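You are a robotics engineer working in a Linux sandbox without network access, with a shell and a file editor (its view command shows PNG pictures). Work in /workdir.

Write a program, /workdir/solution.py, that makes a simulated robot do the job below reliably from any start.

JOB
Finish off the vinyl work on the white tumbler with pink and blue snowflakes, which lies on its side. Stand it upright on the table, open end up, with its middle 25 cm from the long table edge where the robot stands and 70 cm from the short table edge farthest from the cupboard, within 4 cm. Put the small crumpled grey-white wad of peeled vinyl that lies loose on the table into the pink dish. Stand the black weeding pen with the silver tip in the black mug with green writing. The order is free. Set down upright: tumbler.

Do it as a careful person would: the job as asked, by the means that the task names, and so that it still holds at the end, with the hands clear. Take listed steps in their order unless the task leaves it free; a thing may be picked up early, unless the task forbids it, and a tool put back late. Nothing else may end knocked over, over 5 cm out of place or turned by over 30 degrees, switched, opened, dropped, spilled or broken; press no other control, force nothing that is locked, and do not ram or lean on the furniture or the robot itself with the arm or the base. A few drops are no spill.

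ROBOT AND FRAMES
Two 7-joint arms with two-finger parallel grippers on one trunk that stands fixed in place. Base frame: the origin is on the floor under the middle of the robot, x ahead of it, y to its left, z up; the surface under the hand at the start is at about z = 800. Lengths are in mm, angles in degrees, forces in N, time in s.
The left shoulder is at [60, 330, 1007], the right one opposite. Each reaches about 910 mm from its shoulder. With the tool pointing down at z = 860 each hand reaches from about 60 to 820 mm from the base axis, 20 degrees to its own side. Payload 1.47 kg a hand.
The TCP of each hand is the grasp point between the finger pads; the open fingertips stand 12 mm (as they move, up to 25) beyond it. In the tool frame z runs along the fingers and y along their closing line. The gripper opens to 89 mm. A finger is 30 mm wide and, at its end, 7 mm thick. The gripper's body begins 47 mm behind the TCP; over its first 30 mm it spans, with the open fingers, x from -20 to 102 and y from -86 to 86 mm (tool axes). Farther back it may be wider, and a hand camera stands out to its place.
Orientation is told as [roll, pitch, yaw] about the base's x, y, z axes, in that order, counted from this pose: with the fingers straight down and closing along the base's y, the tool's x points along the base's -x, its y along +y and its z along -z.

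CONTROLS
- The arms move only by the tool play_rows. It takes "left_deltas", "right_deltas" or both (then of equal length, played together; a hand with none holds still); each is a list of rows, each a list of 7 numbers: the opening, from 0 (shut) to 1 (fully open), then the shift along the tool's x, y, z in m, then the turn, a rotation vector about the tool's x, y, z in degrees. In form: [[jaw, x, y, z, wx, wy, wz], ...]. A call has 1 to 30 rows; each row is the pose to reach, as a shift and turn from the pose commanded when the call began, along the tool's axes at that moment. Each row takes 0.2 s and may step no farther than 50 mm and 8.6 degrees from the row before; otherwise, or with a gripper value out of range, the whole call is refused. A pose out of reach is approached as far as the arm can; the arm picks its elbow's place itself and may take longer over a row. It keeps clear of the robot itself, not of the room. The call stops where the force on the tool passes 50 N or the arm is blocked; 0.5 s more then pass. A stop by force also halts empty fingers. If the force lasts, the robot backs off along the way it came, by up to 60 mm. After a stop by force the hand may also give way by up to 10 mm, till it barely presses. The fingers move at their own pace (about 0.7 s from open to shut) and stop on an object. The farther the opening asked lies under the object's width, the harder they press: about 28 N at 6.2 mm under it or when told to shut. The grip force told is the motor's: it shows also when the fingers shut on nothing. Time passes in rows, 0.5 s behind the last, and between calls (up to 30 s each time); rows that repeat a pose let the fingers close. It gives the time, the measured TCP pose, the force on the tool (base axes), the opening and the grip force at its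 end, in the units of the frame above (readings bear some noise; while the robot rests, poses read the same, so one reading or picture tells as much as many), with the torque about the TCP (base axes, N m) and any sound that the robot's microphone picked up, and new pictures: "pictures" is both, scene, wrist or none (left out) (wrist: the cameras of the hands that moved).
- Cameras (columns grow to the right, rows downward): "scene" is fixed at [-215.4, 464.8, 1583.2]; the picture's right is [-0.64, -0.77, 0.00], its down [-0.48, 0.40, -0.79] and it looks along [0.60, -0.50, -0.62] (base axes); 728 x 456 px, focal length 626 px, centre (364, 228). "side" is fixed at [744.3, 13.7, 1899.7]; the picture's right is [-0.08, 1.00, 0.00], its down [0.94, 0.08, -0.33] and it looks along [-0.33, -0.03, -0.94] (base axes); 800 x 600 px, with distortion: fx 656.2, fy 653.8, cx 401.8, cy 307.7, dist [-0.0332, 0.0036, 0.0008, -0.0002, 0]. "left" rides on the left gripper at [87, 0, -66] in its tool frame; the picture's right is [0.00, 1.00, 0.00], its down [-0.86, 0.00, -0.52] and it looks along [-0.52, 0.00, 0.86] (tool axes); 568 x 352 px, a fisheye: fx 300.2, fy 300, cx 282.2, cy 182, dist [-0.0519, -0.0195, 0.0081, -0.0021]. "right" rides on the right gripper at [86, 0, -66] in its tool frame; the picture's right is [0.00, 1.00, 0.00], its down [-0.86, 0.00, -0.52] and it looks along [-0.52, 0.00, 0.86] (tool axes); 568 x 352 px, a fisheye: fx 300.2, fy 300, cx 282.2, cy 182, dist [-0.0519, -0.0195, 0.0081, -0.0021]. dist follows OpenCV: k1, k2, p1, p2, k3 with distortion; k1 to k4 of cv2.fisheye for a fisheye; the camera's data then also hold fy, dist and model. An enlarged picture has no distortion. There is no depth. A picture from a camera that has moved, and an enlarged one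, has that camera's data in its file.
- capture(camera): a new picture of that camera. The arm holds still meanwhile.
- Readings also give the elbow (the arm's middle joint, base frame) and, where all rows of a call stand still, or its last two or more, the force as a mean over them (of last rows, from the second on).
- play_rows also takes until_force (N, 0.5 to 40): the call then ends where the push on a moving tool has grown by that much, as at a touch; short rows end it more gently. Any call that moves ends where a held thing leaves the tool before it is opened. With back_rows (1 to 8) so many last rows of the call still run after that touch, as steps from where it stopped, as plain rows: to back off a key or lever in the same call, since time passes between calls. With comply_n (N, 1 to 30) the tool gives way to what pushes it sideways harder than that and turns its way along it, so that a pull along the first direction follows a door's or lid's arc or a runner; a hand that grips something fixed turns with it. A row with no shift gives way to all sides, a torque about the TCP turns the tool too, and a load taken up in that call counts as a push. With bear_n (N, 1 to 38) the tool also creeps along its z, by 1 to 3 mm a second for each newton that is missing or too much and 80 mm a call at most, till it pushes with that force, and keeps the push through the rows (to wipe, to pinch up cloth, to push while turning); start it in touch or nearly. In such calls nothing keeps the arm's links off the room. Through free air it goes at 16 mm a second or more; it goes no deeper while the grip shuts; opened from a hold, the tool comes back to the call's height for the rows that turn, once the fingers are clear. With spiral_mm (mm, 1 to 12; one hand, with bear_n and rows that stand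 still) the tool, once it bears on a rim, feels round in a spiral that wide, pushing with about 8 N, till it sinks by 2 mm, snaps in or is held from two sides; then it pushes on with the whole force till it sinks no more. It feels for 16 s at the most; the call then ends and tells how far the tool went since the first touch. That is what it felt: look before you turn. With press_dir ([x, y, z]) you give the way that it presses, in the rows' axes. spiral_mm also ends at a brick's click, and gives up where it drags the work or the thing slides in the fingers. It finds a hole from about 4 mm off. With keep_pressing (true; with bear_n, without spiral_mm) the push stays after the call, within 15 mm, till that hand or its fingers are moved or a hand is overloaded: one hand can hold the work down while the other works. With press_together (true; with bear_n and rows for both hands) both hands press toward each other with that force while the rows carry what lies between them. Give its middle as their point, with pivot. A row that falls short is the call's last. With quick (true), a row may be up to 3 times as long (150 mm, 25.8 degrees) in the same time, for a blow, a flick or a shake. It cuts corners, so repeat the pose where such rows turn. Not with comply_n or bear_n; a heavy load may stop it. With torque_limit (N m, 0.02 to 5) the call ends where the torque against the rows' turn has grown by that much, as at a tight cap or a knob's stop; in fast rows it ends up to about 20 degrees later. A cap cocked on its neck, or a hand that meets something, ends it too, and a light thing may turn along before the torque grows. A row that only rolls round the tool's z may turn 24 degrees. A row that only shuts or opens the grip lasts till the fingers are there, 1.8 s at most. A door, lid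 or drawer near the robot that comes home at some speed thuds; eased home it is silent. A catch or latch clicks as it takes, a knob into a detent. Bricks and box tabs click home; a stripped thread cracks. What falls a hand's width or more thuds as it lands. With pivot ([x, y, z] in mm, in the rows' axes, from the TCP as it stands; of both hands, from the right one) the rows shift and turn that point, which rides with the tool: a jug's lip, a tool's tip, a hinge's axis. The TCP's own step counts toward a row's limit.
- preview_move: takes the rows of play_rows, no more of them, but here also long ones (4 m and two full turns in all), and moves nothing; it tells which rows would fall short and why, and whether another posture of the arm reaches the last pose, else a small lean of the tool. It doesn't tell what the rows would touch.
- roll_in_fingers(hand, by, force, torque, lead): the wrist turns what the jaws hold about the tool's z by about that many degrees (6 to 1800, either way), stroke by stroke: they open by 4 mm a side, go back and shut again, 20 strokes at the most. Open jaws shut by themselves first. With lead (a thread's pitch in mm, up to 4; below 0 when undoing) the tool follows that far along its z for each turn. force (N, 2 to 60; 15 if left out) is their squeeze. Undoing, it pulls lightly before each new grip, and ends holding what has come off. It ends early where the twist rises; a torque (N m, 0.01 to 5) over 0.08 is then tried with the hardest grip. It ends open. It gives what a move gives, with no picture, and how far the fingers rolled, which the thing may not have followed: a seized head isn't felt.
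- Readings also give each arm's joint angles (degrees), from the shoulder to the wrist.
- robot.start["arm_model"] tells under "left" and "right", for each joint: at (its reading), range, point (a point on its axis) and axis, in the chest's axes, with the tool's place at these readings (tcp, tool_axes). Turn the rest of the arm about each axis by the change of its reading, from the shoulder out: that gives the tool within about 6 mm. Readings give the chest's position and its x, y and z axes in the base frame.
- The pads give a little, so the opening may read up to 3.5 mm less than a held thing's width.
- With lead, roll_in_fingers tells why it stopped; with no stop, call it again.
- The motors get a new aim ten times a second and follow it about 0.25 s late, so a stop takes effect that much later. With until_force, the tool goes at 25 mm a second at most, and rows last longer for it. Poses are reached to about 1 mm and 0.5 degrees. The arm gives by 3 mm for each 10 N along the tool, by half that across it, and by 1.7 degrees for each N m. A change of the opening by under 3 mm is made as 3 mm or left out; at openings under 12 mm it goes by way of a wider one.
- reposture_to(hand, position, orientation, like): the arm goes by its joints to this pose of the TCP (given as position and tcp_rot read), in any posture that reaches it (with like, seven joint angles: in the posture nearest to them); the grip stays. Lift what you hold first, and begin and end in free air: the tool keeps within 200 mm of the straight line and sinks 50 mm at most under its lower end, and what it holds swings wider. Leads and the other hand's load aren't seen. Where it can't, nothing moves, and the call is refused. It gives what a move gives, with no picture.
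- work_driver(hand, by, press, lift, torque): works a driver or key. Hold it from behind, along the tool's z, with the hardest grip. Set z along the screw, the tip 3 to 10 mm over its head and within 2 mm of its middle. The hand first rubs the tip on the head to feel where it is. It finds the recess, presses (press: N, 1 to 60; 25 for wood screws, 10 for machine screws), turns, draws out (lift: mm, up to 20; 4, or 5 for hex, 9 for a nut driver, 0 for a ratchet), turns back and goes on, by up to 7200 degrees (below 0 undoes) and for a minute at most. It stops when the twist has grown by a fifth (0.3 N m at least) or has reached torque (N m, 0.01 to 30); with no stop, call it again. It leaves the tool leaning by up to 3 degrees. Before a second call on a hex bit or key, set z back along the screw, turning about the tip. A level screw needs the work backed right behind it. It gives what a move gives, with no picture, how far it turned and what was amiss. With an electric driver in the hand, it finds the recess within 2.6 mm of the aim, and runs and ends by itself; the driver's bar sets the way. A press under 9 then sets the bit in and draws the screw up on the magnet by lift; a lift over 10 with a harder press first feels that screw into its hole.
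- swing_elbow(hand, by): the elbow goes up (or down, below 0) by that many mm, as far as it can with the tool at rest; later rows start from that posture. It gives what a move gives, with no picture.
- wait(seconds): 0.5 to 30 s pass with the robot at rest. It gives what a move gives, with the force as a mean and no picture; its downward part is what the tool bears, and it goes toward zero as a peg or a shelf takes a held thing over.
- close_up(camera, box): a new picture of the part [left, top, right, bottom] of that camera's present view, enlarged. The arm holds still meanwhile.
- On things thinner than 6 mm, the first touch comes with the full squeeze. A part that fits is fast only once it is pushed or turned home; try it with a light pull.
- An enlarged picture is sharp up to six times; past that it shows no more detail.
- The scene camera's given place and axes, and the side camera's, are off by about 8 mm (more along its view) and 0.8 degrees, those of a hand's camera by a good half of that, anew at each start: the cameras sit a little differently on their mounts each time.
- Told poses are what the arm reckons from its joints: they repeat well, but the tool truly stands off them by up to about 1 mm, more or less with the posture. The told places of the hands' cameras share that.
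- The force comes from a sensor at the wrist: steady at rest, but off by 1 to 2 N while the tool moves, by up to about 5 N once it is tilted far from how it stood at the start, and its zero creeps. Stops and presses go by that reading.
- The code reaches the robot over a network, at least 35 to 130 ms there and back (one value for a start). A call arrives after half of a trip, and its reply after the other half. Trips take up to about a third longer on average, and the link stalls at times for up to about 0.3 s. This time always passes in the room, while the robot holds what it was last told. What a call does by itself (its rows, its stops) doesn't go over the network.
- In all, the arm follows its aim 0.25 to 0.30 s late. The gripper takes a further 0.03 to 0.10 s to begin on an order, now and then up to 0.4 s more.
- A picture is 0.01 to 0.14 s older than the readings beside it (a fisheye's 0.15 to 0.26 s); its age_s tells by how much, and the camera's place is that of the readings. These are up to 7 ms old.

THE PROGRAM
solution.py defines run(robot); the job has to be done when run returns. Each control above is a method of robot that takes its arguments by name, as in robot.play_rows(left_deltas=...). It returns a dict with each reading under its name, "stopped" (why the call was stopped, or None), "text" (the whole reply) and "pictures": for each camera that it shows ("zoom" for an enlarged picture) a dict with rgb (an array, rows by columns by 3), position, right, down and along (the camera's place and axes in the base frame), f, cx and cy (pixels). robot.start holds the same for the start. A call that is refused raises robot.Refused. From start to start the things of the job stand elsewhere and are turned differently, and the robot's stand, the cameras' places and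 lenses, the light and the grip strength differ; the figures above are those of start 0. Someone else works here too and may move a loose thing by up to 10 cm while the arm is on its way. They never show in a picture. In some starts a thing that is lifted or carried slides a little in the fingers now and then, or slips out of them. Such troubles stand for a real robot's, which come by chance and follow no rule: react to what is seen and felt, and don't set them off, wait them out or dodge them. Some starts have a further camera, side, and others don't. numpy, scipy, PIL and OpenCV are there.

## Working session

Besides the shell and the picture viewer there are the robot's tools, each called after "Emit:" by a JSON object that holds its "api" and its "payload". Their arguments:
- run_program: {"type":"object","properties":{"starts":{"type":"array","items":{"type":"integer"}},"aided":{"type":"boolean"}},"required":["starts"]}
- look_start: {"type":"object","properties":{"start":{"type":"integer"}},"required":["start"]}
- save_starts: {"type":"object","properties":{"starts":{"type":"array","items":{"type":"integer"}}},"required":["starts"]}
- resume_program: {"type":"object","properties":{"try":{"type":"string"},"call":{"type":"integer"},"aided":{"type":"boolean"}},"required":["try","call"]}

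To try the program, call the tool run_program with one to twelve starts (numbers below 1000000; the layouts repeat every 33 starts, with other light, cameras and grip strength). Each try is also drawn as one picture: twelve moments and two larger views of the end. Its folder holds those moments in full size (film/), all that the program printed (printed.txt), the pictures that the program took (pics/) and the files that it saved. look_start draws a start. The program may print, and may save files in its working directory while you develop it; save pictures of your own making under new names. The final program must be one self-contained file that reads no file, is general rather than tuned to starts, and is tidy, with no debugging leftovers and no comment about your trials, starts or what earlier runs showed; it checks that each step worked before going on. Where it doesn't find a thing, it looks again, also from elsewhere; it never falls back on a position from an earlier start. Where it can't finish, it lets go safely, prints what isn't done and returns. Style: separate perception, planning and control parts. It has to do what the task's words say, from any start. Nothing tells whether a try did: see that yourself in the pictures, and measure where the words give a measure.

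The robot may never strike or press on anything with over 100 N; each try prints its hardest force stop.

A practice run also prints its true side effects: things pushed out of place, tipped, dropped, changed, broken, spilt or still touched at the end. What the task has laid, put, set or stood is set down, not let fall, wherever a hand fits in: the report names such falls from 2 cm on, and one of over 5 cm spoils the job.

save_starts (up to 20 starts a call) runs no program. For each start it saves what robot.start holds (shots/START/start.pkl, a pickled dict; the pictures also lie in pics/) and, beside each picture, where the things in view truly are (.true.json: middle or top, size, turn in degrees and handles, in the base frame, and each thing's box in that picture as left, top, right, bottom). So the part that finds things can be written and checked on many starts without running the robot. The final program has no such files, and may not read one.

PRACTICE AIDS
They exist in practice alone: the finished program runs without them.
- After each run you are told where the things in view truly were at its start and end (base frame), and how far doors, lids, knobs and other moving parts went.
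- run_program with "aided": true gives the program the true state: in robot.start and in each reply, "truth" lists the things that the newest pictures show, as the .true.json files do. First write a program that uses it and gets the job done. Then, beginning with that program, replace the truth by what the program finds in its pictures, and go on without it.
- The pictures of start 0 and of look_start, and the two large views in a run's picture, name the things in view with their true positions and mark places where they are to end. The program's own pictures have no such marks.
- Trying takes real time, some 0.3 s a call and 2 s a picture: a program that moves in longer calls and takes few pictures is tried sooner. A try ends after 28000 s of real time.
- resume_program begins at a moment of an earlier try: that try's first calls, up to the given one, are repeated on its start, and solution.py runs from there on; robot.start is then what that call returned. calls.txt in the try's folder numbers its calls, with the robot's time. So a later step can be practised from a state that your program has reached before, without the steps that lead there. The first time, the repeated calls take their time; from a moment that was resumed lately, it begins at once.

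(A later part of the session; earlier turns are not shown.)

Emit:
{"api": "run_program", "payload": {"starts": [42,45,50], "aided": true}}

```text
start 42: the program ran to its end; ended at 643 s after 519 calls; force stops 0; side effects: none; picture: runs/029_start42/film.png
truly, at the start (base frame, mm): snowflake tumbler middle [688.0, 113.0, 837.0], turned -112.0 degrees; craft table top [680.0, 100.0, 800.0], turned -90.0 degrees; vinyl wad middle [485.0, 121.0, 806.0], turned -121.0 degrees; scrap dish middle [591.0, -178.0, 815.0], turned -168.0 degrees; weeding pen middle [298.0, -41.0, 807.0], turned -90.0 degrees; steel mug middle [420.0, -358.0, 844.0], turned -70.0 degrees; epoxy cup middle [535.0, 600.0, 831.0], turned -90.0 degrees; weeding pen button middle [365.0, -40.0, 806.0], slid to -0.0 (shut 0.0, open 5.0); resin ball middle [552.0, 429.0, 823.0], turned -90.0 degrees; epoxy brush middle [515.0, 790.0, 804.0], turned -87.0 degrees; eye bolt middle [600.0, 434.0, 808.0], turned 100.0 degrees; vinyl wad middle [577.0, -181.0, 811.0], turned -168.0 degrees; heat gun switch middle [689.0, 685.0, 857.0], turned to -12.0 degrees (shut -12.0, open 12.0)
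truly, at the end (base frame, mm): snowflake tumbler middle [688.0, 113.0, 837.0], turned -112.0 degrees; craft table top [680.0, 100.0, 800.0], turned -90.0 degrees; vinyl wad middle [614.0, -205.0, 810.0], turned 95.0 degrees; scrap dish middle [601.0, -200.0, 815.0], turned -164.0 degrees; weeding pen middle [298.0, -41.0, 807.0], turned -90.0 degrees; steel mug middle [420.0, -358.0, 844.0], turned -70.0 degrees; epoxy cup middle [535.0, 600.0, 831.0], turned -90.0 degrees; resin ball middle [552.0, 429.0, 823.0], turned -90.0 degrees; vinyl squeegee middle [540.0, -451.0, 805.0], turned -82.0 degrees; epoxy brush middle [515.0, 790.0, 804.0], turned -87.0 degrees; paint brush middle [595.0, -530.0, 804.0], turned -2.0 degrees; microfibre cloth middle [593.0, -658.0, 803.0], its own corners [[516.0, -583.0, 803.0], [520.0, -730.0, 805.0], [667.0, -730.0, 804.0], [663.0, -583.0, 803.0]], 100% lying open; eye bolt middle [600.0, 434.0, 808.0], turned 100.0 degrees
truly, parts that move: weeding pen button slides from 0 (shut) to 5 (open) mm: -0 at the start, -0 to -0 on the way, -0 at the end; heat gun switch turns from -12 (shut) to 12 (open) degrees: -12 at the start, -12 to -12 on the way, -12 at the end; kitchen scale tare button slides from 0 (shut) to 2 (open) mm: -0 at the start, -0 to -0 on the way, -0 at the end
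Setback: the fingers did not close on the wad
wad r [51, 14]
Setback: test
Setback: the wad was not found
Done: put the wad of vinyl into the pink dish

start 45: the program ran to its end; ended at 633 s after 564 calls; force stops 0; side effects: none; picture: runs/029_start45/film.png
truly, at the start (base frame, mm): snowflake tumbler middle [638.0, 113.0, 837.0], turned -112.0 degrees; craft table top [630.0, 100.0, 800.0], turned -90.0 degrees; vinyl wad middle [399.0, 61.0, 806.0], turned 115.0 degrees; scrap dish middle [508.0, -186.0, 815.0], turned 9.0 degrees; weeding pen middle [248.0, -41.0, 807.0], turned -90.0 degrees; steel mug middle [323.0, -192.0, 844.0], turned 1.0 degrees; weeding pen button middle [315.0, -40.0, 806.0], slid to -0.0 (shut 0.0, open 5.0); vinyl overhang middle [542.0, 151.0, 836.0], its own corners [[537.0, 152.0, 800.0], [538.0, 152.0, 800.0], [546.0, 149.0, 800.0], [546.0, 149.0, 800.0]], 39% lying open; vinyl wad middle [523.0, -184.0, 811.0], turned 9.0 degrees; tumbler cradle middle [545.0, -320.0, 821.0], turned -90.0 degrees; short vinyl strip middle [619.0, 148.0, 814.0], its own corners [[572.0, 179.0, 834.0], [666.0, 114.0, 802.0], [663.0, 110.0, 800.0], [569.0, 179.0, 829.0]], 100% lying open; resin ball middle [502.0, 429.0, 823.0], turned -90.0 degrees; blank tumbler middle [695.0, -325.0, 902.0], turned -90.0 degrees
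truly, at the end (base frame, mm): snowflake tumbler middle [638.0, 113.0, 837.0], turned -112.0 degrees; craft table top [630.0, 100.0, 800.0], turned -90.0 degrees; vinyl wad middle [499.0, -210.0, 811.0], turned -25.0 degrees; scrap dish middle [501.0, -203.0, 815.0], turned 7.0 degrees; weeding pen middle [248.0, -41.0, 807.0], turned -90.0 degrees; steel mug middle [323.0, -192.0, 844.0], turned 1.0 degrees; epoxy cup middle [485.0, 600.0, 831.0], turned -90.0 degrees; resin ball middle [502.0, 429.0, 823.0], turned -90.0 degrees; paint brush middle [545.0, -530.0, 804.0], turned -2.0 degrees; microfibre cloth middle [543.0, -658.0, 803.0], its own corners [[466.0, -583.0, 803.0], [470.0, -730.0, 805.0], [617.0, -730.0, 804.0], [613.0, -583.0, 803.0]], 100% lying open; vinyl squeegee middle [490.0, -451.0, 805.0], turned -82.0 degrees; epoxy brush middle [465.0, 790.0, 804.0], turned -87.0 degrees; eye bolt middle [550.0, 434.0, 808.0], turned 100.0 degrees; heat gun middle [613.0, 685.0, 827.0], turned -90.0 degrees
truly, parts that move: weeding pen button slides from 0 (shut) to 5 (open) mm: -0 at the start, -0 to -0 on the way, -0 at the end; UV lamp key slides from 0 (shut) to 2 (open) mm: -0 at the start, -0 to -0 on the way, -0 at the end; heat gun switch turns from -12 (shut) to 12 (open) degrees: -12 at the start, -12 to -12 on the way, -12 at the end; kitchen scale tare button slides from 0 (shut) to 2 (open) mm: -0 at the start, -0 to -0 on the way, -0 at the end; UV lamp tray slides from 0 (shut) to 85 (open) mm: 0 at the start, 0 to 0 on the way, 0 at the end
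wad r [54, 15]
Setback: test
Setback: the wad was not found
Setback: the wad is no longer where it was
Done: put the wad of vinyl into the pink dish

start 50: the program ran to its end; ended at 791 s after 728 calls; force stops 0; side effects: none; picture: runs/029_start50/film.png
truly, at the start (base frame, mm): snowflake tumbler middle [638.0, 163.0, 837.0], turned -112.0 degrees; craft table top [630.0, 150.0, 800.0], turned -90.0 degrees; vinyl wad middle [277.0, 204.0, 806.0], turned -47.0 degrees; scrap dish middle [416.0, 33.0, 815.0], turned 46.0 degrees; weeding pen middle [248.0, 9.0, 807.0], turned -90.0 degrees; steel mug middle [469.0, -137.0, 844.0], turned 86.0 degrees; vinyl overhang middle [542.0, 201.0, 836.0], its own corners [[538.0, 202.0, 800.0], [538.0, 202.0, 800.0], [546.0, 199.0, 800.0], [546.0, 199.0, 800.0]], 39% lying open; weeding pen button middle [315.0, 10.0, 806.0], slid to -0.0 (shut 0.0, open 5.0); resin ball middle [502.0, 479.0, 823.0], turned -90.0 degrees; vinyl wad middle [426.0, 44.0, 811.0], turned 46.0 degrees; eye bolt middle [550.0, 484.0, 808.0], turned 100.0 degrees; long vinyl strip middle [603.0, 149.0, 812.0], its own corners [[644.0, 120.0, 826.0], [550.0, 185.0, 802.0], [554.0, 189.0, 801.0], [645.0, 121.0, 821.0]], 100% lying open; tumbler cradle middle [545.0, -270.0, 821.0], turned -90.0 degrees; resin ball middle [620.0, 473.0, 826.0], turned -90.0 degrees
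truly, at the end (base frame, mm): snowflake tumbler middle [638.0, 163.0, 837.0], turned -112.0 degrees; craft table top [630.0, 150.0, 800.0], turned -90.0 degrees; vinyl wad middle [385.0, 71.0, 806.0], turned -51.0 degrees; scrap dish middle [420.0, 3.0, 815.0], turned 41.0 degrees; weeding pen middle [248.0, 9.0, 807.0], turned -90.0 degrees; steel mug middle [469.0, -137.0, 844.0], turned 86.0 degrees; epoxy cup middle [485.0, 650.0, 831.0], turned -90.0 degrees; resin ball middle [502.0, 479.0, 823.0], turned -90.0 degrees; microfibre cloth middle [543.0, -608.0, 803.0], its own corners [[466.0, -533.0, 803.0], [470.0, -680.0, 805.0], [617.0, -680.0, 804.0], [613.0, -533.0, 803.0]], 100% lying open; eye bolt middle [550.0, 484.0, 808.0], turned 100.0 degrees; paint brush middle [545.0, -480.0, 804.0], turned -2.0 degrees; vinyl squeegee middle [490.0, -401.0, 805.0], turned -82.0 degrees; epoxy brush middle [465.0, 840.0, 804.0], turned -87.0 degrees; heat gun switch middle [639.0, 735.0, 857.0], turned to -12.0 degrees (shut -12.0, open 12.0); resin ball middle [620.0, 473.0, 826.0], turned -90.0 degrees; heat gun middle [613.0, 735.0, 827.0], turned -90.0 degrees
truly, parts that move: weeding pen button slides from 0 (shut) to 5 (open) mm: -0 at the start, -0 to -0 on the way, -0 at the end; UV lamp key slides from 0 (shut) to 2 (open) mm: -0 at the start, -0 to -0 on the way, -0 at the end; heat gun switch turns from -12 (shut) to 12 (open) degrees: -12 at the start, -12 to -12 on the way, -12 at the end; kitchen scale tare button slides from 0 (shut) to 2 (open) mm: -0 at the start, -0 to -0 on the way, -0 at the end
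wad r [49, 15]
Setback: test
Setback: the wad was not found
Setback: the wad is no longer where it was
Setback: the wad is no longer where it was
NOT done: put the wad of vinyl into the pink dish
```

```bash
cd /workdir; wc -l src/*.py; ls runs | tail -8; cat runs/029_start50/trace.txt | head -120
```

```text
   136 src/00_head.py
   181 src/10_things.py
   200 src/20_view.py
   119 src/21_table.py
   207 src/22_find.py
   183 src/23_rods.py
    54 src/24_clutter.py
   108 src/25_checks.py
    88 src/30_arm.py
    61 src/31_room.py
   395 src/32_plan.py
   154 src/40_control.py
   263 src/50_observe.py
   286 src/51_job.py
  2435 total
026_start40
027_start40
028_start42
028_start45
028_start50
029_start42
029_start45
029_start50
VIEW 0 left survey/sweep
VIEW 1 right survey/sweep
  # 4 2.1 play r 6 [382.7, -82.2, 1159.6] F [0.0, 0.2, 0.3] w 88.8 0.0 
  # 5 5.5 repo r 0 [339.7, -600.7, 1140.7] F [-0.3, 0.4, -0.1] w 88.8 0.1 
  # 7 7.4 play r 6 [339.7, -599.0, 1139.5] F [-0.1, 0.4, 0.1] w 88.8 0.1 
  # 9 9.3 play l 6 [351.8, 299.9, 1115.1] F [0.0, 0.0, -0.2] w 88.8 0.0 
  # 10 11.3 repo l 0 [420.0, 327.0, 1133.6] F [-0.2, 0.1, 0.4] w 88.8 0.0 
  # 12 13.1 play l 6 [419.8, 326.6, 1134.7] F [-0.3, 0.0, 0.2] w 88.8 0.1 
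VIEW 2 left survey/sweep
  # 15 17.7 play l 19 [402.8, 200.4, 1143.3] F [-0.1, 0.3, 0.4] w 88.8 0.1 
VIEW 3 left survey/sweep
  # 18 19.5 play l 5 [460.2, 219.6, 1149.5] F [-0.4, 0.6, -0.1] w 88.8 0.0 
VIEW 4 left survey/sweep
  # 21 21.5 play l 6 [459.6, 219.8, 1149.1] F [-0.3, 0.6, 0.3] w 88.8 0.0 
  # 22 23.6 repo l 0 [597.5, 208.8, 1119.1] F [-0.4, 1.0, 0.3] w 88.8 0.0 
  # 24 26.4 play l 7 [661.1, 188.9, 1118.3] F [-0.2, 1.1, 0.1] w 88.8 0.1 
VIEW 5 left survey/sweep
  # 27 29.0 play l 9 [601.0, 510.0, 1099.0] F [-0.3, 0.4, -0.1] w 88.8 0.1 
VIEW 6 left survey/sweep
  # 30 31.3 play l 6 [587.3, 504.6, 1112.0] F [0.0, 0.6, 0.0] w 88.8 0.0 
  # 31 33.4 repo l 0 [301.3, 731.4, 1111.9] F [0.0, 0.6, 0.1] w 88.8 0.0 
  # 33 35.2 play l 6 [301.3, 731.3, 1098.8] F [0.0, 0.3, -0.1] w 88.8 0.0 
VIEW 7 left survey/sweep
  # 36 36.8 play l 4 [339.7, 599.4, 1139.1] F [-0.2, 0.6, -0.1] w 88.8 0.0 
  # 38 40.9 play r 17 [420.2, -327.6, 1133.5] F [0.0, -0.2, 0.1] w 88.8 0.0 
VIEW 8 right survey/sweep
  # 41 42.9 play r 6 [419.8, -327.1, 1133.3] F [-0.2, -0.1, 0.0] w 88.8 0.1 
  # 42 45.9 repo r 0 [403.1, -199.9, 1144.0] F [-0.5, -0.1, -0.1] w 88.8 0.1 
  # 44 47.8 play r 6 [403.0, -200.0, 1144.3] F [-0.2, -0.1, 0.3] w 88.8 0.0 
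VIEW 9 right survey/sweep
  # 47 49.5 play r 5 [459.3, -219.8, 1148.9] F [-0.5, 0.1, -0.1] w 88.8 0.0 
VIEW 10 right survey/sweep
  # 50 51.6 play r 6 [659.9, -191.1, 1117.9] F [-0.2, 0.3, -0.5] w 88.8 0.0 
VIEW 11 right survey/sweep
  # 53 54.1 play r 9 [599.5, -508.7, 1098.1] F [-0.5, 0.1, -0.3] w 88.8 0.1 
VIEW 12 right survey/sweep
  # 56 56.3 play r 6 [588.8, -505.1, 1111.0] F [-0.5, 0.3, -0.3] w 88.8 0.2 
  # 57 58.5 repo r 0 [301.0, -731.4, 1112.0] F [-0.1, 0.7, -0.3] w 88.8 0.0 
  # 59 60.3 play r 6 [301.2, -731.3, 1099.2] F [-0.2, 0.5, 0.0] w 88.8 0.0 
VIEW 13 right survey/sweep
calibrate -> 801 (2488 0.87) 5.9s
calibrate -> 802 (2931 0.907) 7.6s
find_edges -> (([ 1. -0.  0.] 180) ([-0. -1. -0.] -999)) (0.929 0.477 0.0901) 2.6s
find_lying_tumbler -> Rod[633.1 163.4 838.7] b158 z0.00 (0.841 0.579 [632.  166.  860.9] 156 ..) 7.8s
find_dish -> [416.   32.  801.7] (0.83 0.05) 1.4s
find_mug -> Mug[ 453.  -137.   801.7] h-24.0 ((0.7 0.52) (0.37 0.04) (0.34 0.05)) 4.2s
find_pen -> Rod[251.   11.  807.7] b-1 z0.00 (0.91 0.843 0.885 1.24) 6.2s
find_wad -> [278.  204.  807.7] (0.082 0.061) 1.3s
===== wad
  # 62 90.0 play r 4 [340.1, -600.0, 1138.8] F [0.0, 0.3, -0.3] w 88.8 0.2 
  # 64 91.9 play l 6 [340.1, 598.8, 1140.0] F [0.0, 0.1, 0.5] w 88.8 0.1 
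  # 65 95.1 repo l 0 [409.4, 72.3, 1113.6] F [-0.4, -0.1, 0.3] w 88.8 0.2 
  # 67 97.5 play l 5 [408.7, 71.7, 1000.3] F [-0.4, 0.0, 0.3] w 88.8 0.0 
VIEW 14 left wad/prepare/look_into_dish/dish/examine bler[638,163,837]-112/90 wad[277,204,806]-47/0 dish[416,33,815]46/0 pen[248,9,807]-90/90 mug[469,-137,844]86/0 wad[426,44,811]46/0
VIEW 15 left wad/prepare/look_into_dish/dish/examine/zoom
find_dish -> [414.2  33.8 801.7] (0.96) 
dish_contents -> (([425.7  45.3 811.7]) ()) ((0.96 0.04) ()) 
  # 71 100.2 play l 8 [326.9, 175.1, 982.8] F [0.2, 0.1, 0.3] w 88.8 0.0 
VIEW 16 left prepare/wad/examine bler[638,163,837]-112/90 wad[277,204,806]-47/0 dish[416,33,815]46/0 pen[248,9,807]-90/90 mug[469,-137,844]86/0 wad[426,44,811]46/0
VIEW 17 left prepare/wad/examine/zoom
find_wad -> [277.5 201.4 807.7] (0.121 0.005) 
  # 75 103.7 play l 12 [235.4, 125.2, 969.3] F [0.3, 0.0, 0.3] w 88.8 0.0 
VIEW 18 left prepare/wad/examine/lies_on_table bler[638,163,837]-112/90 wad[277,204,806]-47/0 dish[416,33,815]46/0 pen[248,9,807]-90/90 mug[469,-137,844]86/0 wad[426,44,811]46/0
VIEW 19 left prepare/wad/examine/lies_on_table/zoom
find_wad -> [274.  200.9 807.7] (0.109 0.002) 
lies_on_table -> True  3.9s
pick wad -> (right Grasp P[277.5 201.4 828.5] x30 z0 t0 o38)  2.8s
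  # 79 111.5 play l 20 [335.3, 579.0, 1129.9] F [0.2, 0.1, 0.0] w 88.8 0.1 
  # 80 112.3 play l 1 [339.7, 599.6, 1140.2] F [-0.1, 0.0, -0.1] w 88.8 0.0 
  # 82 114.3 play r 6 [339.8, -599.6, 1138.8] F [-0.4, 0.6, 0.1] w 38.1 0.0 
  # 83 117.6 repo r 0 [222.9, 67.9, 1108.6] F [0.2, -0.2, -0.1] w 38.1 0.1 
  # 85 120.0 play r 8 [277.4, 200.6, 892.9] F [0.2, -0.1, -0.1] w 38.1 0.0 
  # 86 121.2 play r 3 [277.6, 200.7, 893.7] F [0.1, -0.1, -0.1] w 38.1 0.1 
VIEW 20 right take bler[638,163,837]-112/90 wad[277,204,806]-47/0 dish[416,33,815]46/0 pen[248,9,807]-90/90 mug[469,-137,844]86/0 wad[426,44,811]46/0
find_wad -> [279.  203.4 807.7] (0.104) 
confirm wad -> [1.5 2.  0. ]  
  # 88 122.1 play r 1 [279.2, 203.2, 893.6] F [0.0, 0.1, -0.1] w 38.1 0.0 
  # 89 125.1 play r 8 [278.9, 203.2, 832.6] F [0.3, -0.1, 0.4] w 38.1 0.0 
  # 90 128.9 play r 22 [279.5, 203.7, 824.8] F [0.0, -0.2, 0.3] w 38.1 0.0 stopped in row 16 (right hand): the force on the tool changed by as much as was asked; the
lower_to_touch right P[279.  203.4 828.5] x30 z0 t0 -> -3.67  4.8s
  # 91 129.7 play r 1 [279.7, 203.6, 825.9] F [-0.2, -0.1, 0.0] w 38.1 0.1 
  # 92 130.7 play r 1 [279.7, 203.6, 825.9] F [0.1, 0.0, 0.0] w 22.7 0.1 
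  # 93 132.0 play r 1 [279.7, 203.6, 825.9] F [0.0, -0.2, -0.1] w 19.9 0.1 
  # 94 132.8 play r 1 [279.7, 203.6, 825.9] F [0.1, -0.1, -0.1] w 16.8 2.0 
  # 95 133.8 play r 1 [279.7, 203.6, 825.9] F [0.0, -0.1, -0.1] w 16.8 17.4 
  # 96 135.0 play r 3 [279.7, 203.6, 825.9] F [0.0, 0.0, 0.0] w 20.7 0.0 
  # 97 136.4 play r 3 [279.7, 203.6, 825.9] F [0.0, -0.2, -0.1] w 16.8 28.2 
  # 98 137.6 play r 3 [279.2, 203.9, 856.3] F [0.1, 0.1, -0.2] w 16.8 28.3 
     IN wad [-2.3 -0.4 20.3] tilt 0 z 830.0
  # 99 140.0 play r 9 [362.7, 99.4, 857.0] F [0.2, 0.3, 0.0] w 16.8 28.3 
     IN wad [-2.1  0.3 20. ] tilt 0 z 831.0
  # 100 141.8 play r 6 [362.9, 99.5, 827.3] F [0.0, 0.0, 0.0] w 16.8 27.9 
     IN wad [-2.4  0.3 20.3] tilt 0 z 801.0
  # 101 143.2 play r 3 [362.9, 99.5, 827.2] F [-0.1, -0.2, 0.2] w 20.4 0.1 
  # 102 144.4 play r 3 [362.9, 99.5, 827.2] F [0.1, -0.2, 0.1] w 23.5 0.1 
  # 103 145.8 play r 3 [362.9, 99.5, 827.2] F [0.0, -0.1, 0.1] w 30.5 0.1 
  # 104 147.0 play r 3 [362.6, 99.1, 917.5] F [0.1, -0.1, -0.2] w 30.5 0.0 
VIEW 21 right put_wad bler[638,163,837]-112/90 wad[361,98,806]-47/0 dish[416,33,815]46/0 pen[248,9,807]-90/90 mug[469,-137,844]86/0 wad[426,44,811]46/0
  # 106 148.7 play r 3 [362.8, 99.6, 917.2] F [0.1, 0.0, 0.0] w 0.0 20.2 
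     IN wad [ -2.2   0.1 111.2] tilt 0 z 800.0
  # 108 150.9 play r 4 [338.7, 124.6, 897.8] F [-0.4, 0.8, 0.0] w 0.0 20.2 
     IN wad [ -0.9 -12.6  97.3] tilt 0 z 800.0
  # 109 155.1 play r 9 [335.5, 126.9, 826.7] F [-0.2, 0.7, 0.0] w 0.0 19.9 
     IN wad [ 0.7 24.4 36.3] tilt 0 z 800.0
  # 110 160.9 play r 26 [368.9, 88.6, 826.9] F [-0.5, 0.5, 0.0] w 0.0 19.9 
     IN wad [ 1.1 11.3 29.6] tilt 0 z 800.0
  # 111 162.5 play r 5 [337.2, 126.4, 836.9] F [-0.2, 0.4, 0.0] w 0.0 19.5 
     IN wad [ 0.4 49.6 62.1] tilt 0 z 800.0
  # 112 164.5 play r 7 [337.7, 125.6, 897.5] F [-0.3, 0.5, -0.3] w 0.0 20.5 
     IN wad [  0.8  21.2 114.6] tilt 0 z 800.0
  # 113 166.3 play r 3 [337.8, 125.5, 897.4] F [-0.2, 0.5, 0.0] w 87.9 0.2 
VIEW 22 right put_wad bler[638,163,837]-112/90 wad[385,71,806]-51/0 dish[416,33,815]46/0 pen[248,9,807]-90/90 mug[469,-137,844]86/0 wad[426,44,811]46/0
  # 115 168.4 play r 3 [337.8, 125.5, 897.4] F [-0.4, 0.6, -0.1] w 0.0 22.7 
     IN wad [  0.8  21.1 114.5] tilt 0 z 800.0
  # 116 170.8 play r 9 [337.8, 125.5, 1027.9] F [-0.3, 0.7, -0.2] w 0.0 22.9 
     IN wad [  1.  -39.7 229.9] tilt 0 z 800.0
SETBACK Setback('test')
  # 118 172.6 play r 5 [424.7, 44.9, 1003.2] F [-0.2, -0.3, -0.1] w 0.0 22.8 
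     IN wad [-49.8   1.2 185.6] tilt 0 z 804.0
  # 119 174.5 play r 3 [425.0, 44.6, 1003.5] F [0.0, -0.5, 0.1] w 88.8 0.1 
```

```bash
cd /workdir; cat src/50_observe.py src/51_job.py
```

```text
# ---------------------------------------------------------------------------
# The job: looking
# ---------------------------------------------------------------------------

FINDERS = {"tumbler": find_lying_tumbler, "dish": find_dish, "mug": find_mug,
           "pen": find_pen, "wad": find_wad}

# To look at a thing: the camera's distance, how far around it to enlarge, the tool's tilts.
FROM_ABOVE, ASLANT = (31, 15, 0, 45), (0, 62, -5)
CLOSE_LOOKS = {"tumbler": (330.0, 145.0, FROM_ABOVE), "dish": (300.0, 80.0, FROM_ABOVE),
               "mug": (320.0, 105.0, ASLANT), "pen": (280.0, 90.0, FROM_ABOVE),
               "wad": (280.0, 47.0, FROM_ABOVE)}

# Places of the left camera (x, y, height over the table, yaw, tilt); the right one mirrors them.
SWEEPS = (((420, 240, 400, -90, 0), (490, 200, 410, 0, 0), (500, 220, 450, 0, 31),
           (700, 190, 420, 0, 31), (640, 520, 400, 15, 31), (330, 760, 400, 45, 31)),
          ((400, 180, 380, -30, 31), (600, 200, 380, -20, 10), (620, 380, 400, 0, 31),
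           (450, 450, 380, 20, 10), (400, 800, 430, 50, 40)))


class Observer:
    """Moves the cameras and keeps the scene up to date."""

    def __init__(self, hands, pilot, planner, scene):
        self.hands, self.pilot, self.planner, self.scene = hands, pilot, planner, scene
        self.cameras = {side: Camera(side) for side in SIDES}
        self.sweeps = itertools.cycle(SWEEPS)
        self.table = Grid(REACH_LOW, REACH_HIGH, 2.0)

    def view(self, side, picture=None):
        picture = picture or self.hands.picture(side)
        return View(picture, self.cameras[side], self.hands.pose(side), self.hands.width(side))

    def view_from(self, side, pose):
        if not self.pilot.send(side, pose):
            return None
        if self.hands.width(side) < FULL_OPENING - 5.0:
            self.hands.grip(side, FULL_OPENING)
        return self.view(side)

    def zoom(self, wide, point, reach):
        half = min(reach / wide.pixel_size(point), wide.height / 2)
        middle = np.clip(wide.pixels(point), half, np.subtract([wide.width, wide.height], half))
        box = [int(value) for value in (*(middle - half), *(middle + half))]
        return self.view(wide.camera.side, self.hands.enlarged(wide.camera.side, box))

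    def views_of(self, target, distance, reach, looks):
        """Wide and enlarged views of a target, each pair from another place."""
        options = [(cost + 0.03 * self.hands.pose(side).distance_to(pose), side, pose)
                   for cost, side, pose in self.planner.viewpoints(target, distance, looks)]
        tried = []
        for _, side, pose in sorted(options, key=lambda option: option[0]):
            if len(tried) < 4 and all(hand != side or pose.angle_to(other) > 18.0
                                      for hand, other in tried):
                tried.append((side, pose))
                wide = self.view_from(side, pose)
                if wide:
                    yield wide, self.zoom(wide, target, reach)

    def look_down(self, target, distance, reach, tilts=FROM_ABOVE, turn=0):
        def looks(outward):
            return [(0.1 * abs(swing - turn) + 3.0 * rank, outward + swing, tilt)
                    for swing in (0, -40, 40, -80, 80) for rank, tilt in enumerate(tilts)]
        for views in self.views_of(target, distance, reach, looks):
            return views
        raise Setback("no camera can be brought over the place")

    def slanted_views(self, target, reach, toward, leeway):
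        """Enlarged views of a target from cameras that stand off toward about this bearing."""
        def looks(outward):
            return [(0.1 * abs(swing) + 0.05 * abs(wrap(toward + flip + swing - outward)),
                     toward + flip + swing, tilt)
                    for flip, tilt in ((0, -10), (180, 72))
                    for swing in np.linspace(-leeway, leeway, 5)]
        return (close for _, close in self.views_of(target, 280.0, reach, looks))

    def sweep(self):
        """Views of the whole table, from other places than the last time."""
        views, stops = [self.view(side) for side in SIDES], next(self.sweeps)
        for side, sign in zip(SIDES, (1.0, -1.0)):
            for x, y, height, yaw, tilt in stops:
                axes = tool_axes(sign * yaw, tilt)
                place = np.array([x, sign * y, self.scene.table_z + height])
                views.append(self.view_from(side, Pose(place - axes @ CAMERA_PLACE, axes)))
        return [view for view in views if view]

    def survey(self):
        """Learns the cameras' mounts, the table and roughly where things are."""
        scene, views = self.scene, []
        for _ in SWEEPS:
            views += self.sweep()
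            for _ in range(2):
                scene.table_z = calibrate(views, self.cameras, scene.table_z)
            scene.long_edge, scene.short_edge = find_edges(views, scene.table_z)
            for name, finder in FINDERS.items():
                setattr(scene, name, finder(views, self.table, scene))
            if scene.short_edge and len(scene.things()) == len(FINDERS):
                break
        scene.clutter = Clutter(views, scene)

    def examine(self, name, guess):
        """Looks for a thing at and around a guess; gives the close view that fixed its place."""
        distance, reach, tilts = CLOSE_LOOKS[name]
        turns = [0, 80, -80]
        for _ in range(5):
            target = guess.centre + (MUG_HEIGHT / 2 * UP if name == "mug" else 0.0)
            try:
                wide, close = self.look_down(target, distance, reach, tilts, turns[0])
            except Setback:
                break
            found = FINDERS[name]([close], Grid.around(target, 1.3 * reach, reach / 90.0), self.scene)
            if found and level_distance(found.centre, target) < 0.3 * reach:
                setattr(self.scene, name, found)
                return close if name != "wad" or self.lies_on_table(found, close) else None
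            around = Grid.around(target, 260.0, 1.5)
            found = found or FINDERS[name]([wide], around, self.scene)
            if name == "tumbler" and not found and self.sees_tumbler_standing(wide, around):
                return close
            if not found or level_distance(found.centre, target) < 0.3 * reach:
                turns.pop(0)
            guess = found or guess
            setattr(self.scene, name, guess)
            if not turns:
                break
        return None

    def lies_on_table(self, wad, first):
        """Whether it shows at the same place from another side, as no raised look-alike does."""
        offset = wad.centre - first.position
        leeway = 180 if np.hypot(*offset[:2]) < 0.1 * abs(offset[2]) else 90
        for close in self.slanted_views(wad.centre, 47.0, bearing(offset), leeway):
            found = find_wad([close], Grid.around(wad.centre, 40.0, 0.5), self.scene)
            if found:
                return level_distance(found.centre, wad.centre) < 7.0
        return False

    def locate(self, name):
        """Fixes a thing's place: where it was last seen or else anywhere on the table."""
        scene, guess = self.scene, getattr(self.scene, name)
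        close = guess and self.examine(name, guess)
        for _ in SWEEPS:
            overview = [] if close else self.sweep()
            while not close and len(scene.look_alikes) < 3:
                guess = FINDERS[name](overview, self.table, scene)
                if guess is None:
                    break
                close = self.examine(name, guess)
                scene.look_alikes.append(guess)
            scene.look_alikes = []
        if not close:
            raise Setback(f"the {name} was not found")
        return close

    def sees_tumbler_standing(self, view, grid):
        """Follows up a hint in a view by a look from straight above."""
        hint = find_standing_tumbler([view], grid, self.scene)
        if hint is None:
            return False
        self.scene.tumbler = hint
        top, _ = self.look_down(hint.at(hint.length), 250.0, 70.0)
        found = find_standing_tumbler([top], Grid.around(hint.foot, 100.0, 2.0), self.scene)
        self.scene.tumbler = found or hint
        return found is not None

    def tell_ends_apart(self):
        """Makes the lying tumbler's closed end its foot."""
        for tumbler in (self.scene.tumbler, self.scene.tumbler.reversed()):
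            def looks(_, inward=bearing(tumbler.axis)):
                return [(abs(tilt - best) + 0.5 * abs(swing), inward + flip + swing, tilt)
                        for flip, best, tilts in ((0, 75, (85, 75, 68)), (180, -12, (-15, -8)))
                        for tilt in tilts for swing in (0, -20, 20, -35, 35)]
            for _, close in itertools.islice(self.views_of(tumbler.foot, 300.0, 60.0, looks), 2):
                is_open = foot_is_open(close, tumbler)
                if is_open is not None:
                    tumbler = tumbler.reversed() if is_open else tumbler
                    self.scene.tumbler = Rod(tumbler.at(TUMBLER_WRAP - TUMBLER_LENGTH), tumbler.axis,
                                             TUMBLER_LENGTH, TUMBLER_RADIUS)
                    return
        raise Setback("the tumbler's open end can't be told from its bottom")

    def look_into_dish(self):
        """Gives the grey wads that lie in the dish."""
        pink, grey = dish_contents(self.locate("dish"), self.scene.dish)
        self.scene.dish.scraps = pink + grey
        return grey

    def sees_wad_under_rim(self):
        """Looks under the dish's rim from one side after the other."""
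        scene = self.scene
        nearest = bearing(scene.wad.centre - scene.dish.centre) if scene.wad else 180.0
        for outward in nearest + np.array([0.0, 90.0, -90.0, 180.0]):
            spot = scene.dish.centre + DISH_RADIUS * heading(outward)
            close = next(self.slanted_views(spot, 60.0, outward, 40), None)
            found = close and find_wad_under_rim(close, scene)
            if found:
                scene.wad = found
                return True
        return False

    def prepare(self, name):
        """Finds a thing and the place where it is to go; gives the close view of the thing."""
        if name == "wad":
            self.look_into_dish()
        elif name == "pen":
            self.locate("mug")
        elif self.scene.short_edge is None:
            raise Setback("the table's edges were not found")
        close = self.locate(name)
        if name == "tumbler" and not self.scene.tumbler.stands:
            self.tell_ends_apart()
        return close

    def confirm(self, name, before, view):
        """Makes sure that a thing is still under the hand; gives a small correction of its place."""
        thing = getattr(self.scene, name)
        if name == "tumbler":
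            if shows_print(view, thing) if thing.stands else tumbler_is_unmoved(before, view, thing):
                return np.zeros(3)
        else:
            grid = (Grid.around(thing.centre, 32.0, 0.5) if name == "wad"
                    else Grid.around(thing.centre, 120.0, 1.0))
            found = FINDERS[name]([view], grid, self.scene)
            if found and level_distance(found.centre, thing.centre) < 12.0:
                shift = (found.centre - thing.centre) * [1, 1, 0]
                if name == "wad":
                    return shift
                if abs(found.axis @ thing.axis) > 0.99:
                    return shift - (shift @ thing.axis) * thing.axis
        raise Setback(f"the {name} is no longer where it was")

    def dish_has_moved(self, view):
        dish = self.scene.dish
        found = find_dish([view], Grid.around(dish.centre, 180.0, 1.5), self.scene)
        if found is None:
            raise Setback("the dish is no longer where it was")
        if level_distance(found.centre, dish.centre) < 6.0:
            return False
        self.scene.dish = dish.moved_to(found.centre)
        return True

    def mug_is_unmoved(self, view):
        centre, sharpness = fit_rim([view], self.scene.mug.centre)
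        return sharpness > 0.33 and level_distance(centre, self.scene.mug.centre) < 7.0

    def is_in_place(self, name):
        """Looks whether a thing is where the job wants it."""
        scene = self.scene
        if name == "wad":
            return bool(self.look_into_dish())
        if name == "pen":
            for _ in range(2):
                _, top = self.look_down(scene.mug.centre + MUG_HEIGHT * UP, 270.0, 70.0)
                if self.mug_is_unmoved(top):
                    return pen_is_in_mug(top, scene.mug)
                self.locate("mug")
            return False
        goal = scene.tumbler_goal()
        top, _ = self.look_down(goal + TUMBLER_LENGTH * UP, 250.0, 70.0)
        found = find_standing_tumbler([top], Grid.around(goal, 100.0, 2.0), scene)
        scene.tumbler = found or scene.tumbler
        return found is not None and level_distance(found.foot, goal) < GOAL_TOLERANCE - 10.0


# ---------------------------------------------------------------------------
# The job: doing
# ---------------------------------------------------------------------------

STEPS = {"wad": "put the wad of vinyl into the pink dish",
         "pen": "stand the weeding pen in the black mug",
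         "tumbler": "stand the tumbler upright at its place"}
HELD_WIDTHS = {"wad": (5.0, 27.0), "pen": (9.5, 18.0), "tumbler": (68.0, 79.0)}


class Transfer:
    """One try to take a thing and set it down at its place."""

    def __init__(self, job, name):
        self.hands, self.pilot, self.planner = job.hands, job.pilot, job.planner
        self.observer, self.scene, self.name = job.observer, job.scene, name
        self.side = self.grasp = self.gripped_view = None
        self.trail = []

    @property
    def pose(self):
        return self.hands.pose(self.side)

    @property
    def thing(self):
        return self.grasp.held.in_base(self.pose)

    def view(self):
        return self.observer.view(self.side)

    def state(self):
        return dict(name=self.name, side=self.side, grasp=self.grasp, start=self.pose,
                    joints=self.hands.joints(self.side))

    def pinches(self):
        """Whether anything at all is between the shut fingers."""
        if self.hands.opening[self.side] > 0.0:
            return False
        if self.hands.squeeze(self.side) < 15.0:
            self.hands.grip(self.side, 0.0)
        return self.hands.width(self.side) > 2.0

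    def holds(self):
        low, high = HELD_WIDTHS[self.name]
        return self.pinches() and low < self.hands.width(self.side) < high

    def passed(self, path):
        """The part of a path up to where the hand is."""
        pose = self.pose
        return path[:1 + np.argmin([pose.distance_to(each) + pose.angle_to(each) for each in path])]

    def run(self):
        before = self.observer.prepare(self.name)
        self.side, self.grasp = self.planner.pick(self.name)
        if self.grasp is None:
            raise Setback(f"no hand can take the {self.name} where it is")
        self.planner.failed.append((self.side, self.grasp.pose))
        self.hands.opening[self.side] = self.grasp.opening
        if not self.pilot.send(self.side, self.grasp.hover):
            raise Setback(f"the hand did not get to the {self.name}")
        try:
            self.take(before)
            self.planner.failed.pop()
            self.carry(densely(self.pose, [self.pose.shifted(30.0 * UP)], 10.0))
            {"wad": self.put_wad, "pen": self.put_pen, "tumbler": self.put_tumbler}[self.name]()
        except Exception:
            self.let_go()
            raise

    def take(self, before):
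        hands, side, grasp = self.hands, self.side, self.grasp
        hands.grip(side, grasp.opening)
        over = self.view()
        grasp.pose = grasp.pose.shifted(self.observer.confirm(self.name, before, over))
        hands.move(side, grasp.hover)
        if self.name == "tumbler":
            if (hands.move(side, grasp.pose, 8.0, until_force=6.0)
                    or not tumbler_is_unmoved(over, self.view(), self.scene.tumbler)):
                raise Setback("the tumbler did not come between the fingers")
        else:
            height = hands.lower_to_touch(side, grasp.pose, 2.0, margin=5.0, beyond=9.0, step=0.6)
            if height is None or height > 4.5:
                raise Setback(f"the fingers did not get down beside the {self.name}")
            hands.move(side, self.pose.shifted(1.6 * UP))
        try:
            self.close_fingers()
        except Setback:
            hands.opening[side] = grasp.opening
            raise
        self.trail = [self.pose]
        if self.name == "tumbler":
            grasp.held = self.scene.tumbler.in_tool(self.pose).centred()
            self.gripped_view = self.view()

    def close_fingers(self):
        """A wad that pushes the fingers up would squirt out: it is taken crosswise instead."""
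        hands, side, scene = self.hands, self.side, self.scene
        unloaded = hands.upward_force(side)
        stopped = hands.feel_for(side, self.grasp.width)
        if self.name == "wad":
            rolls = stopped or hands.upward_force(side) > unloaded + 1.5
            if rolls and scene.wad_rolls_at is None:
                scene.wad_rolls_at = bearing(self.pose.axes[:, 0])
                raise Setback("the wad began to roll between the fingers")
            scene.wad_rolls_at = None
        if stopped or hands.clamp(side) or not self.holds():
            raise Setback(f"the fingers did not close on the {self.name}")

    def carry(self, path):
        """Follows a path with the thing; tells whether the hand got to its end."""
        stopped = self.hands.play(self.side, path)
        self.trail += self.passed(path)
        self.check_hold()
        if stopped and "held thing" not in stopped:
            raise Setback(f"the way with the {self.name} was blocked")
        return not stopped

    def check_hold(self):
        if not self.holds():
            raise Setback(f"the {self.name} slipped out of the fingers")

    def carry_to_place(self):
        """Carries the thing to over its place; gives the set-down from there."""
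        for _ in range(5):
            _, put, path = self.planner.put(**self.state())
            if put is None:
                break
            self.planner.failed.append((self.side, put.pose))
            if self.hands.can_play(self.side, path + densely(put.hover, [put.pose] + put.retreat)):
                arrived = self.carry(path)
                self.planner.failed.pop()
                if arrived:
                    return put
        raise Setback(f"there is no way to the place of the {self.name}")

    def set_down(self, put, force, beyond, highest):
        """Lowers the thing till it is borne, lets it go and takes the hand away."""
        height = self.hands.lower_to_touch(self.side, put.pose, force, 14.0, beyond, step=1.0)
        self.check_hold()
        if height is None and not beyond and self.hands.is_at(self.side, put.pose):
            height = 0.0
        if height is None or height > highest:
            raise Setback(f"the {self.name} did not come down at its place")
        if put.nestle is not None:
            self.hands.move(self.side, self.pose.shifted(put.nestle), 1.5, until_force=5.0)
        if self.grasp.interim:
            setattr(self.scene, self.name, self.thing)
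        else:
            self.scene.put_in_place(self.name, self.thing)
        self.hands.ease_open(self.side, put.opening)
        offset = self.pose.p - put.pose.p
        away = [pose.shifted(offset) for pose in put.retreat]
        self.hands.play(self.side, densely(self.pose, away, 15.0))

    def put_wad(self):
        put = self.carry_to_place()
        if self.observer.dish_has_moved(self.view()):
            put = self.carry_to_place()
        self.set_down(put, force=3.0, beyond=0.0, highest=16.0)

    def put_pen(self):
        if not self.grasp.interim:
            error = pen_end_error(self.view(), self.thing)
            if error is not None and abs(error) > 12.0:
                raise Setback("the pen has shifted in the fingers")
        self.set_down(self.carry_to_place(), force=3.0, beyond=7.0, highest=45.0)

    def put_tumbler(self):
        put, gripped = self.carry_to_place(), self.grasp.held
        held = tumbler_in_hand(self.gripped_view, self.view(), gripped)
        if np.linalg.norm(held.foot - gripped.foot) > 10.0:
            self.grasp.held = held
            put = self.carry_to_place()
        self.set_down(put, force=4.0, beyond=13.0, highest=45.0)

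    def lay_back(self):
        """Feels its way back with the thing to where it lay."""
        rest = self.trail[0]
        for rise in (0.0, 40.0):
            way = [pose.shifted(rise * UP) for pose in self.passed(self.trail)[::-1]
                   if pose.distance_to(rest) > 45.0]
            stopped = self.hands.play(self.side, way, until_force=12.0)
            if not self.pinches():
                return
            if not stopped:
                break
        self.hands.lower_to_touch(self.side, rest, 3.0, margin=14.0, beyond=5.0, step=1.0)
        self.hands.ease_open(self.side, self.grasp.opening)

    def let_go(self):
        """Frees the fingers without dropping anything, and takes the hand away."""
        hands, side, grasp = self.hands, self.side, self.grasp
        if self.trail:
            if self.pinches():
                self.lay_back()
            lying = self.thing.lying_on(self.scene.table_z)
            setattr(self.scene, self.name, Wad(lying.centre) if self.name == "wad" else lying)
        if hands.opening[side] > 0.0 and self.pose.distance_to(grasp.pose) <= grasp.standoff + 15.0:
            hands.grip(side, hands.opening[side])
            hands.move(side, grasp.hover, 15.0)
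        else:
            hands.move(side, self.pose.shifted(130.0 * UP), 15.0)


class Job:
    ROUNDS, TRIES, NUDGES = 3, 4, 2

    def __init__(self, robot):
        self.scene = Scene()
        self.hands = Hands(robot)
        self.planner = Planner(robot.start, self.scene)
        self.pilot = Pilot(self.hands, self.planner)
        self.observer = Observer(self.hands, self.pilot, self.planner, self.scene)
        self.troubles = (Setback, robot.Refused)
        self.handled, self.done, self.doubted = set(), set(), set()
        self.nudges = 0

    def check(self, name):
        self.doubted.discard(name)
        self.done.discard(name)
        if self.observer.is_in_place(name):
            self.scene.put_in_place(name, getattr(self.scene, name))
            self.done.add(name)

    def free_wad(self):
        """Slides the dish a little way off a wad that has rolled under its rim."""
        hands = self.hands
        if self.nudges == self.NUDGES or not self.observer.sees_wad_under_rim():
            return
        side, poses = self.planner.nudge()
        if poses is None:
            raise Setback("the dish can't be slid off the wad")
        hover, start, end = poses
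        if not self.pilot.send(side, hover):
            raise Setback("the hand did not get to the dish")
        hands.grip(side, 0.0)
        if not hands.move(side, start, 8.0, until_force=3.0):
            self.nudges += 1
            hands.move(side, end, 2.0, until_force=6.0)
            hands.move(side, start, 10.0)
        hands.move(side, hover, 15.0)
        hands.grip(side, FULL_OPENING)

    def succeeds(self, step, *arguments):
        try:
            step(*arguments)
        except self.troubles as trouble:
            print(f"Setback: {trouble}")
            return False
        return True

    def attempt(self, name):
        transfer = Transfer(self, name)
        smooth = self.succeeds(transfer.run)
        if transfer.trail:
            self.handled.add(name)
            if not smooth:
                self.doubted |= self.done
        if name in self.handled:
            self.succeeds(self.check, name)
        if (name == "wad" and name not in self.done and self.scene.dish and not transfer.trail
                and (transfer.grasp is None or self.scene.wad_is_under_rim())):
            self.succeeds(self.free_wad)

    def work(self):
        self.observer.survey()
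        for _ in range(self.ROUNDS):
            for name, _ in itertools.product(STEPS, range(self.TRIES)):
                if name not in self.done:
                    self.attempt(name)
            for name in sorted(self.doubted):
                self.succeeds(self.check, name)

    def finish(self):
        for side in SIDES:
            self.pilot.rest(side)
        for name in STEPS:
            print(f"{'Done' if name in self.done else 'NOT done'}: {STEPS[name]}")


def run(robot):
    job = Job(robot)
    try:
        job.work()
    finally:
        job.finish()
```

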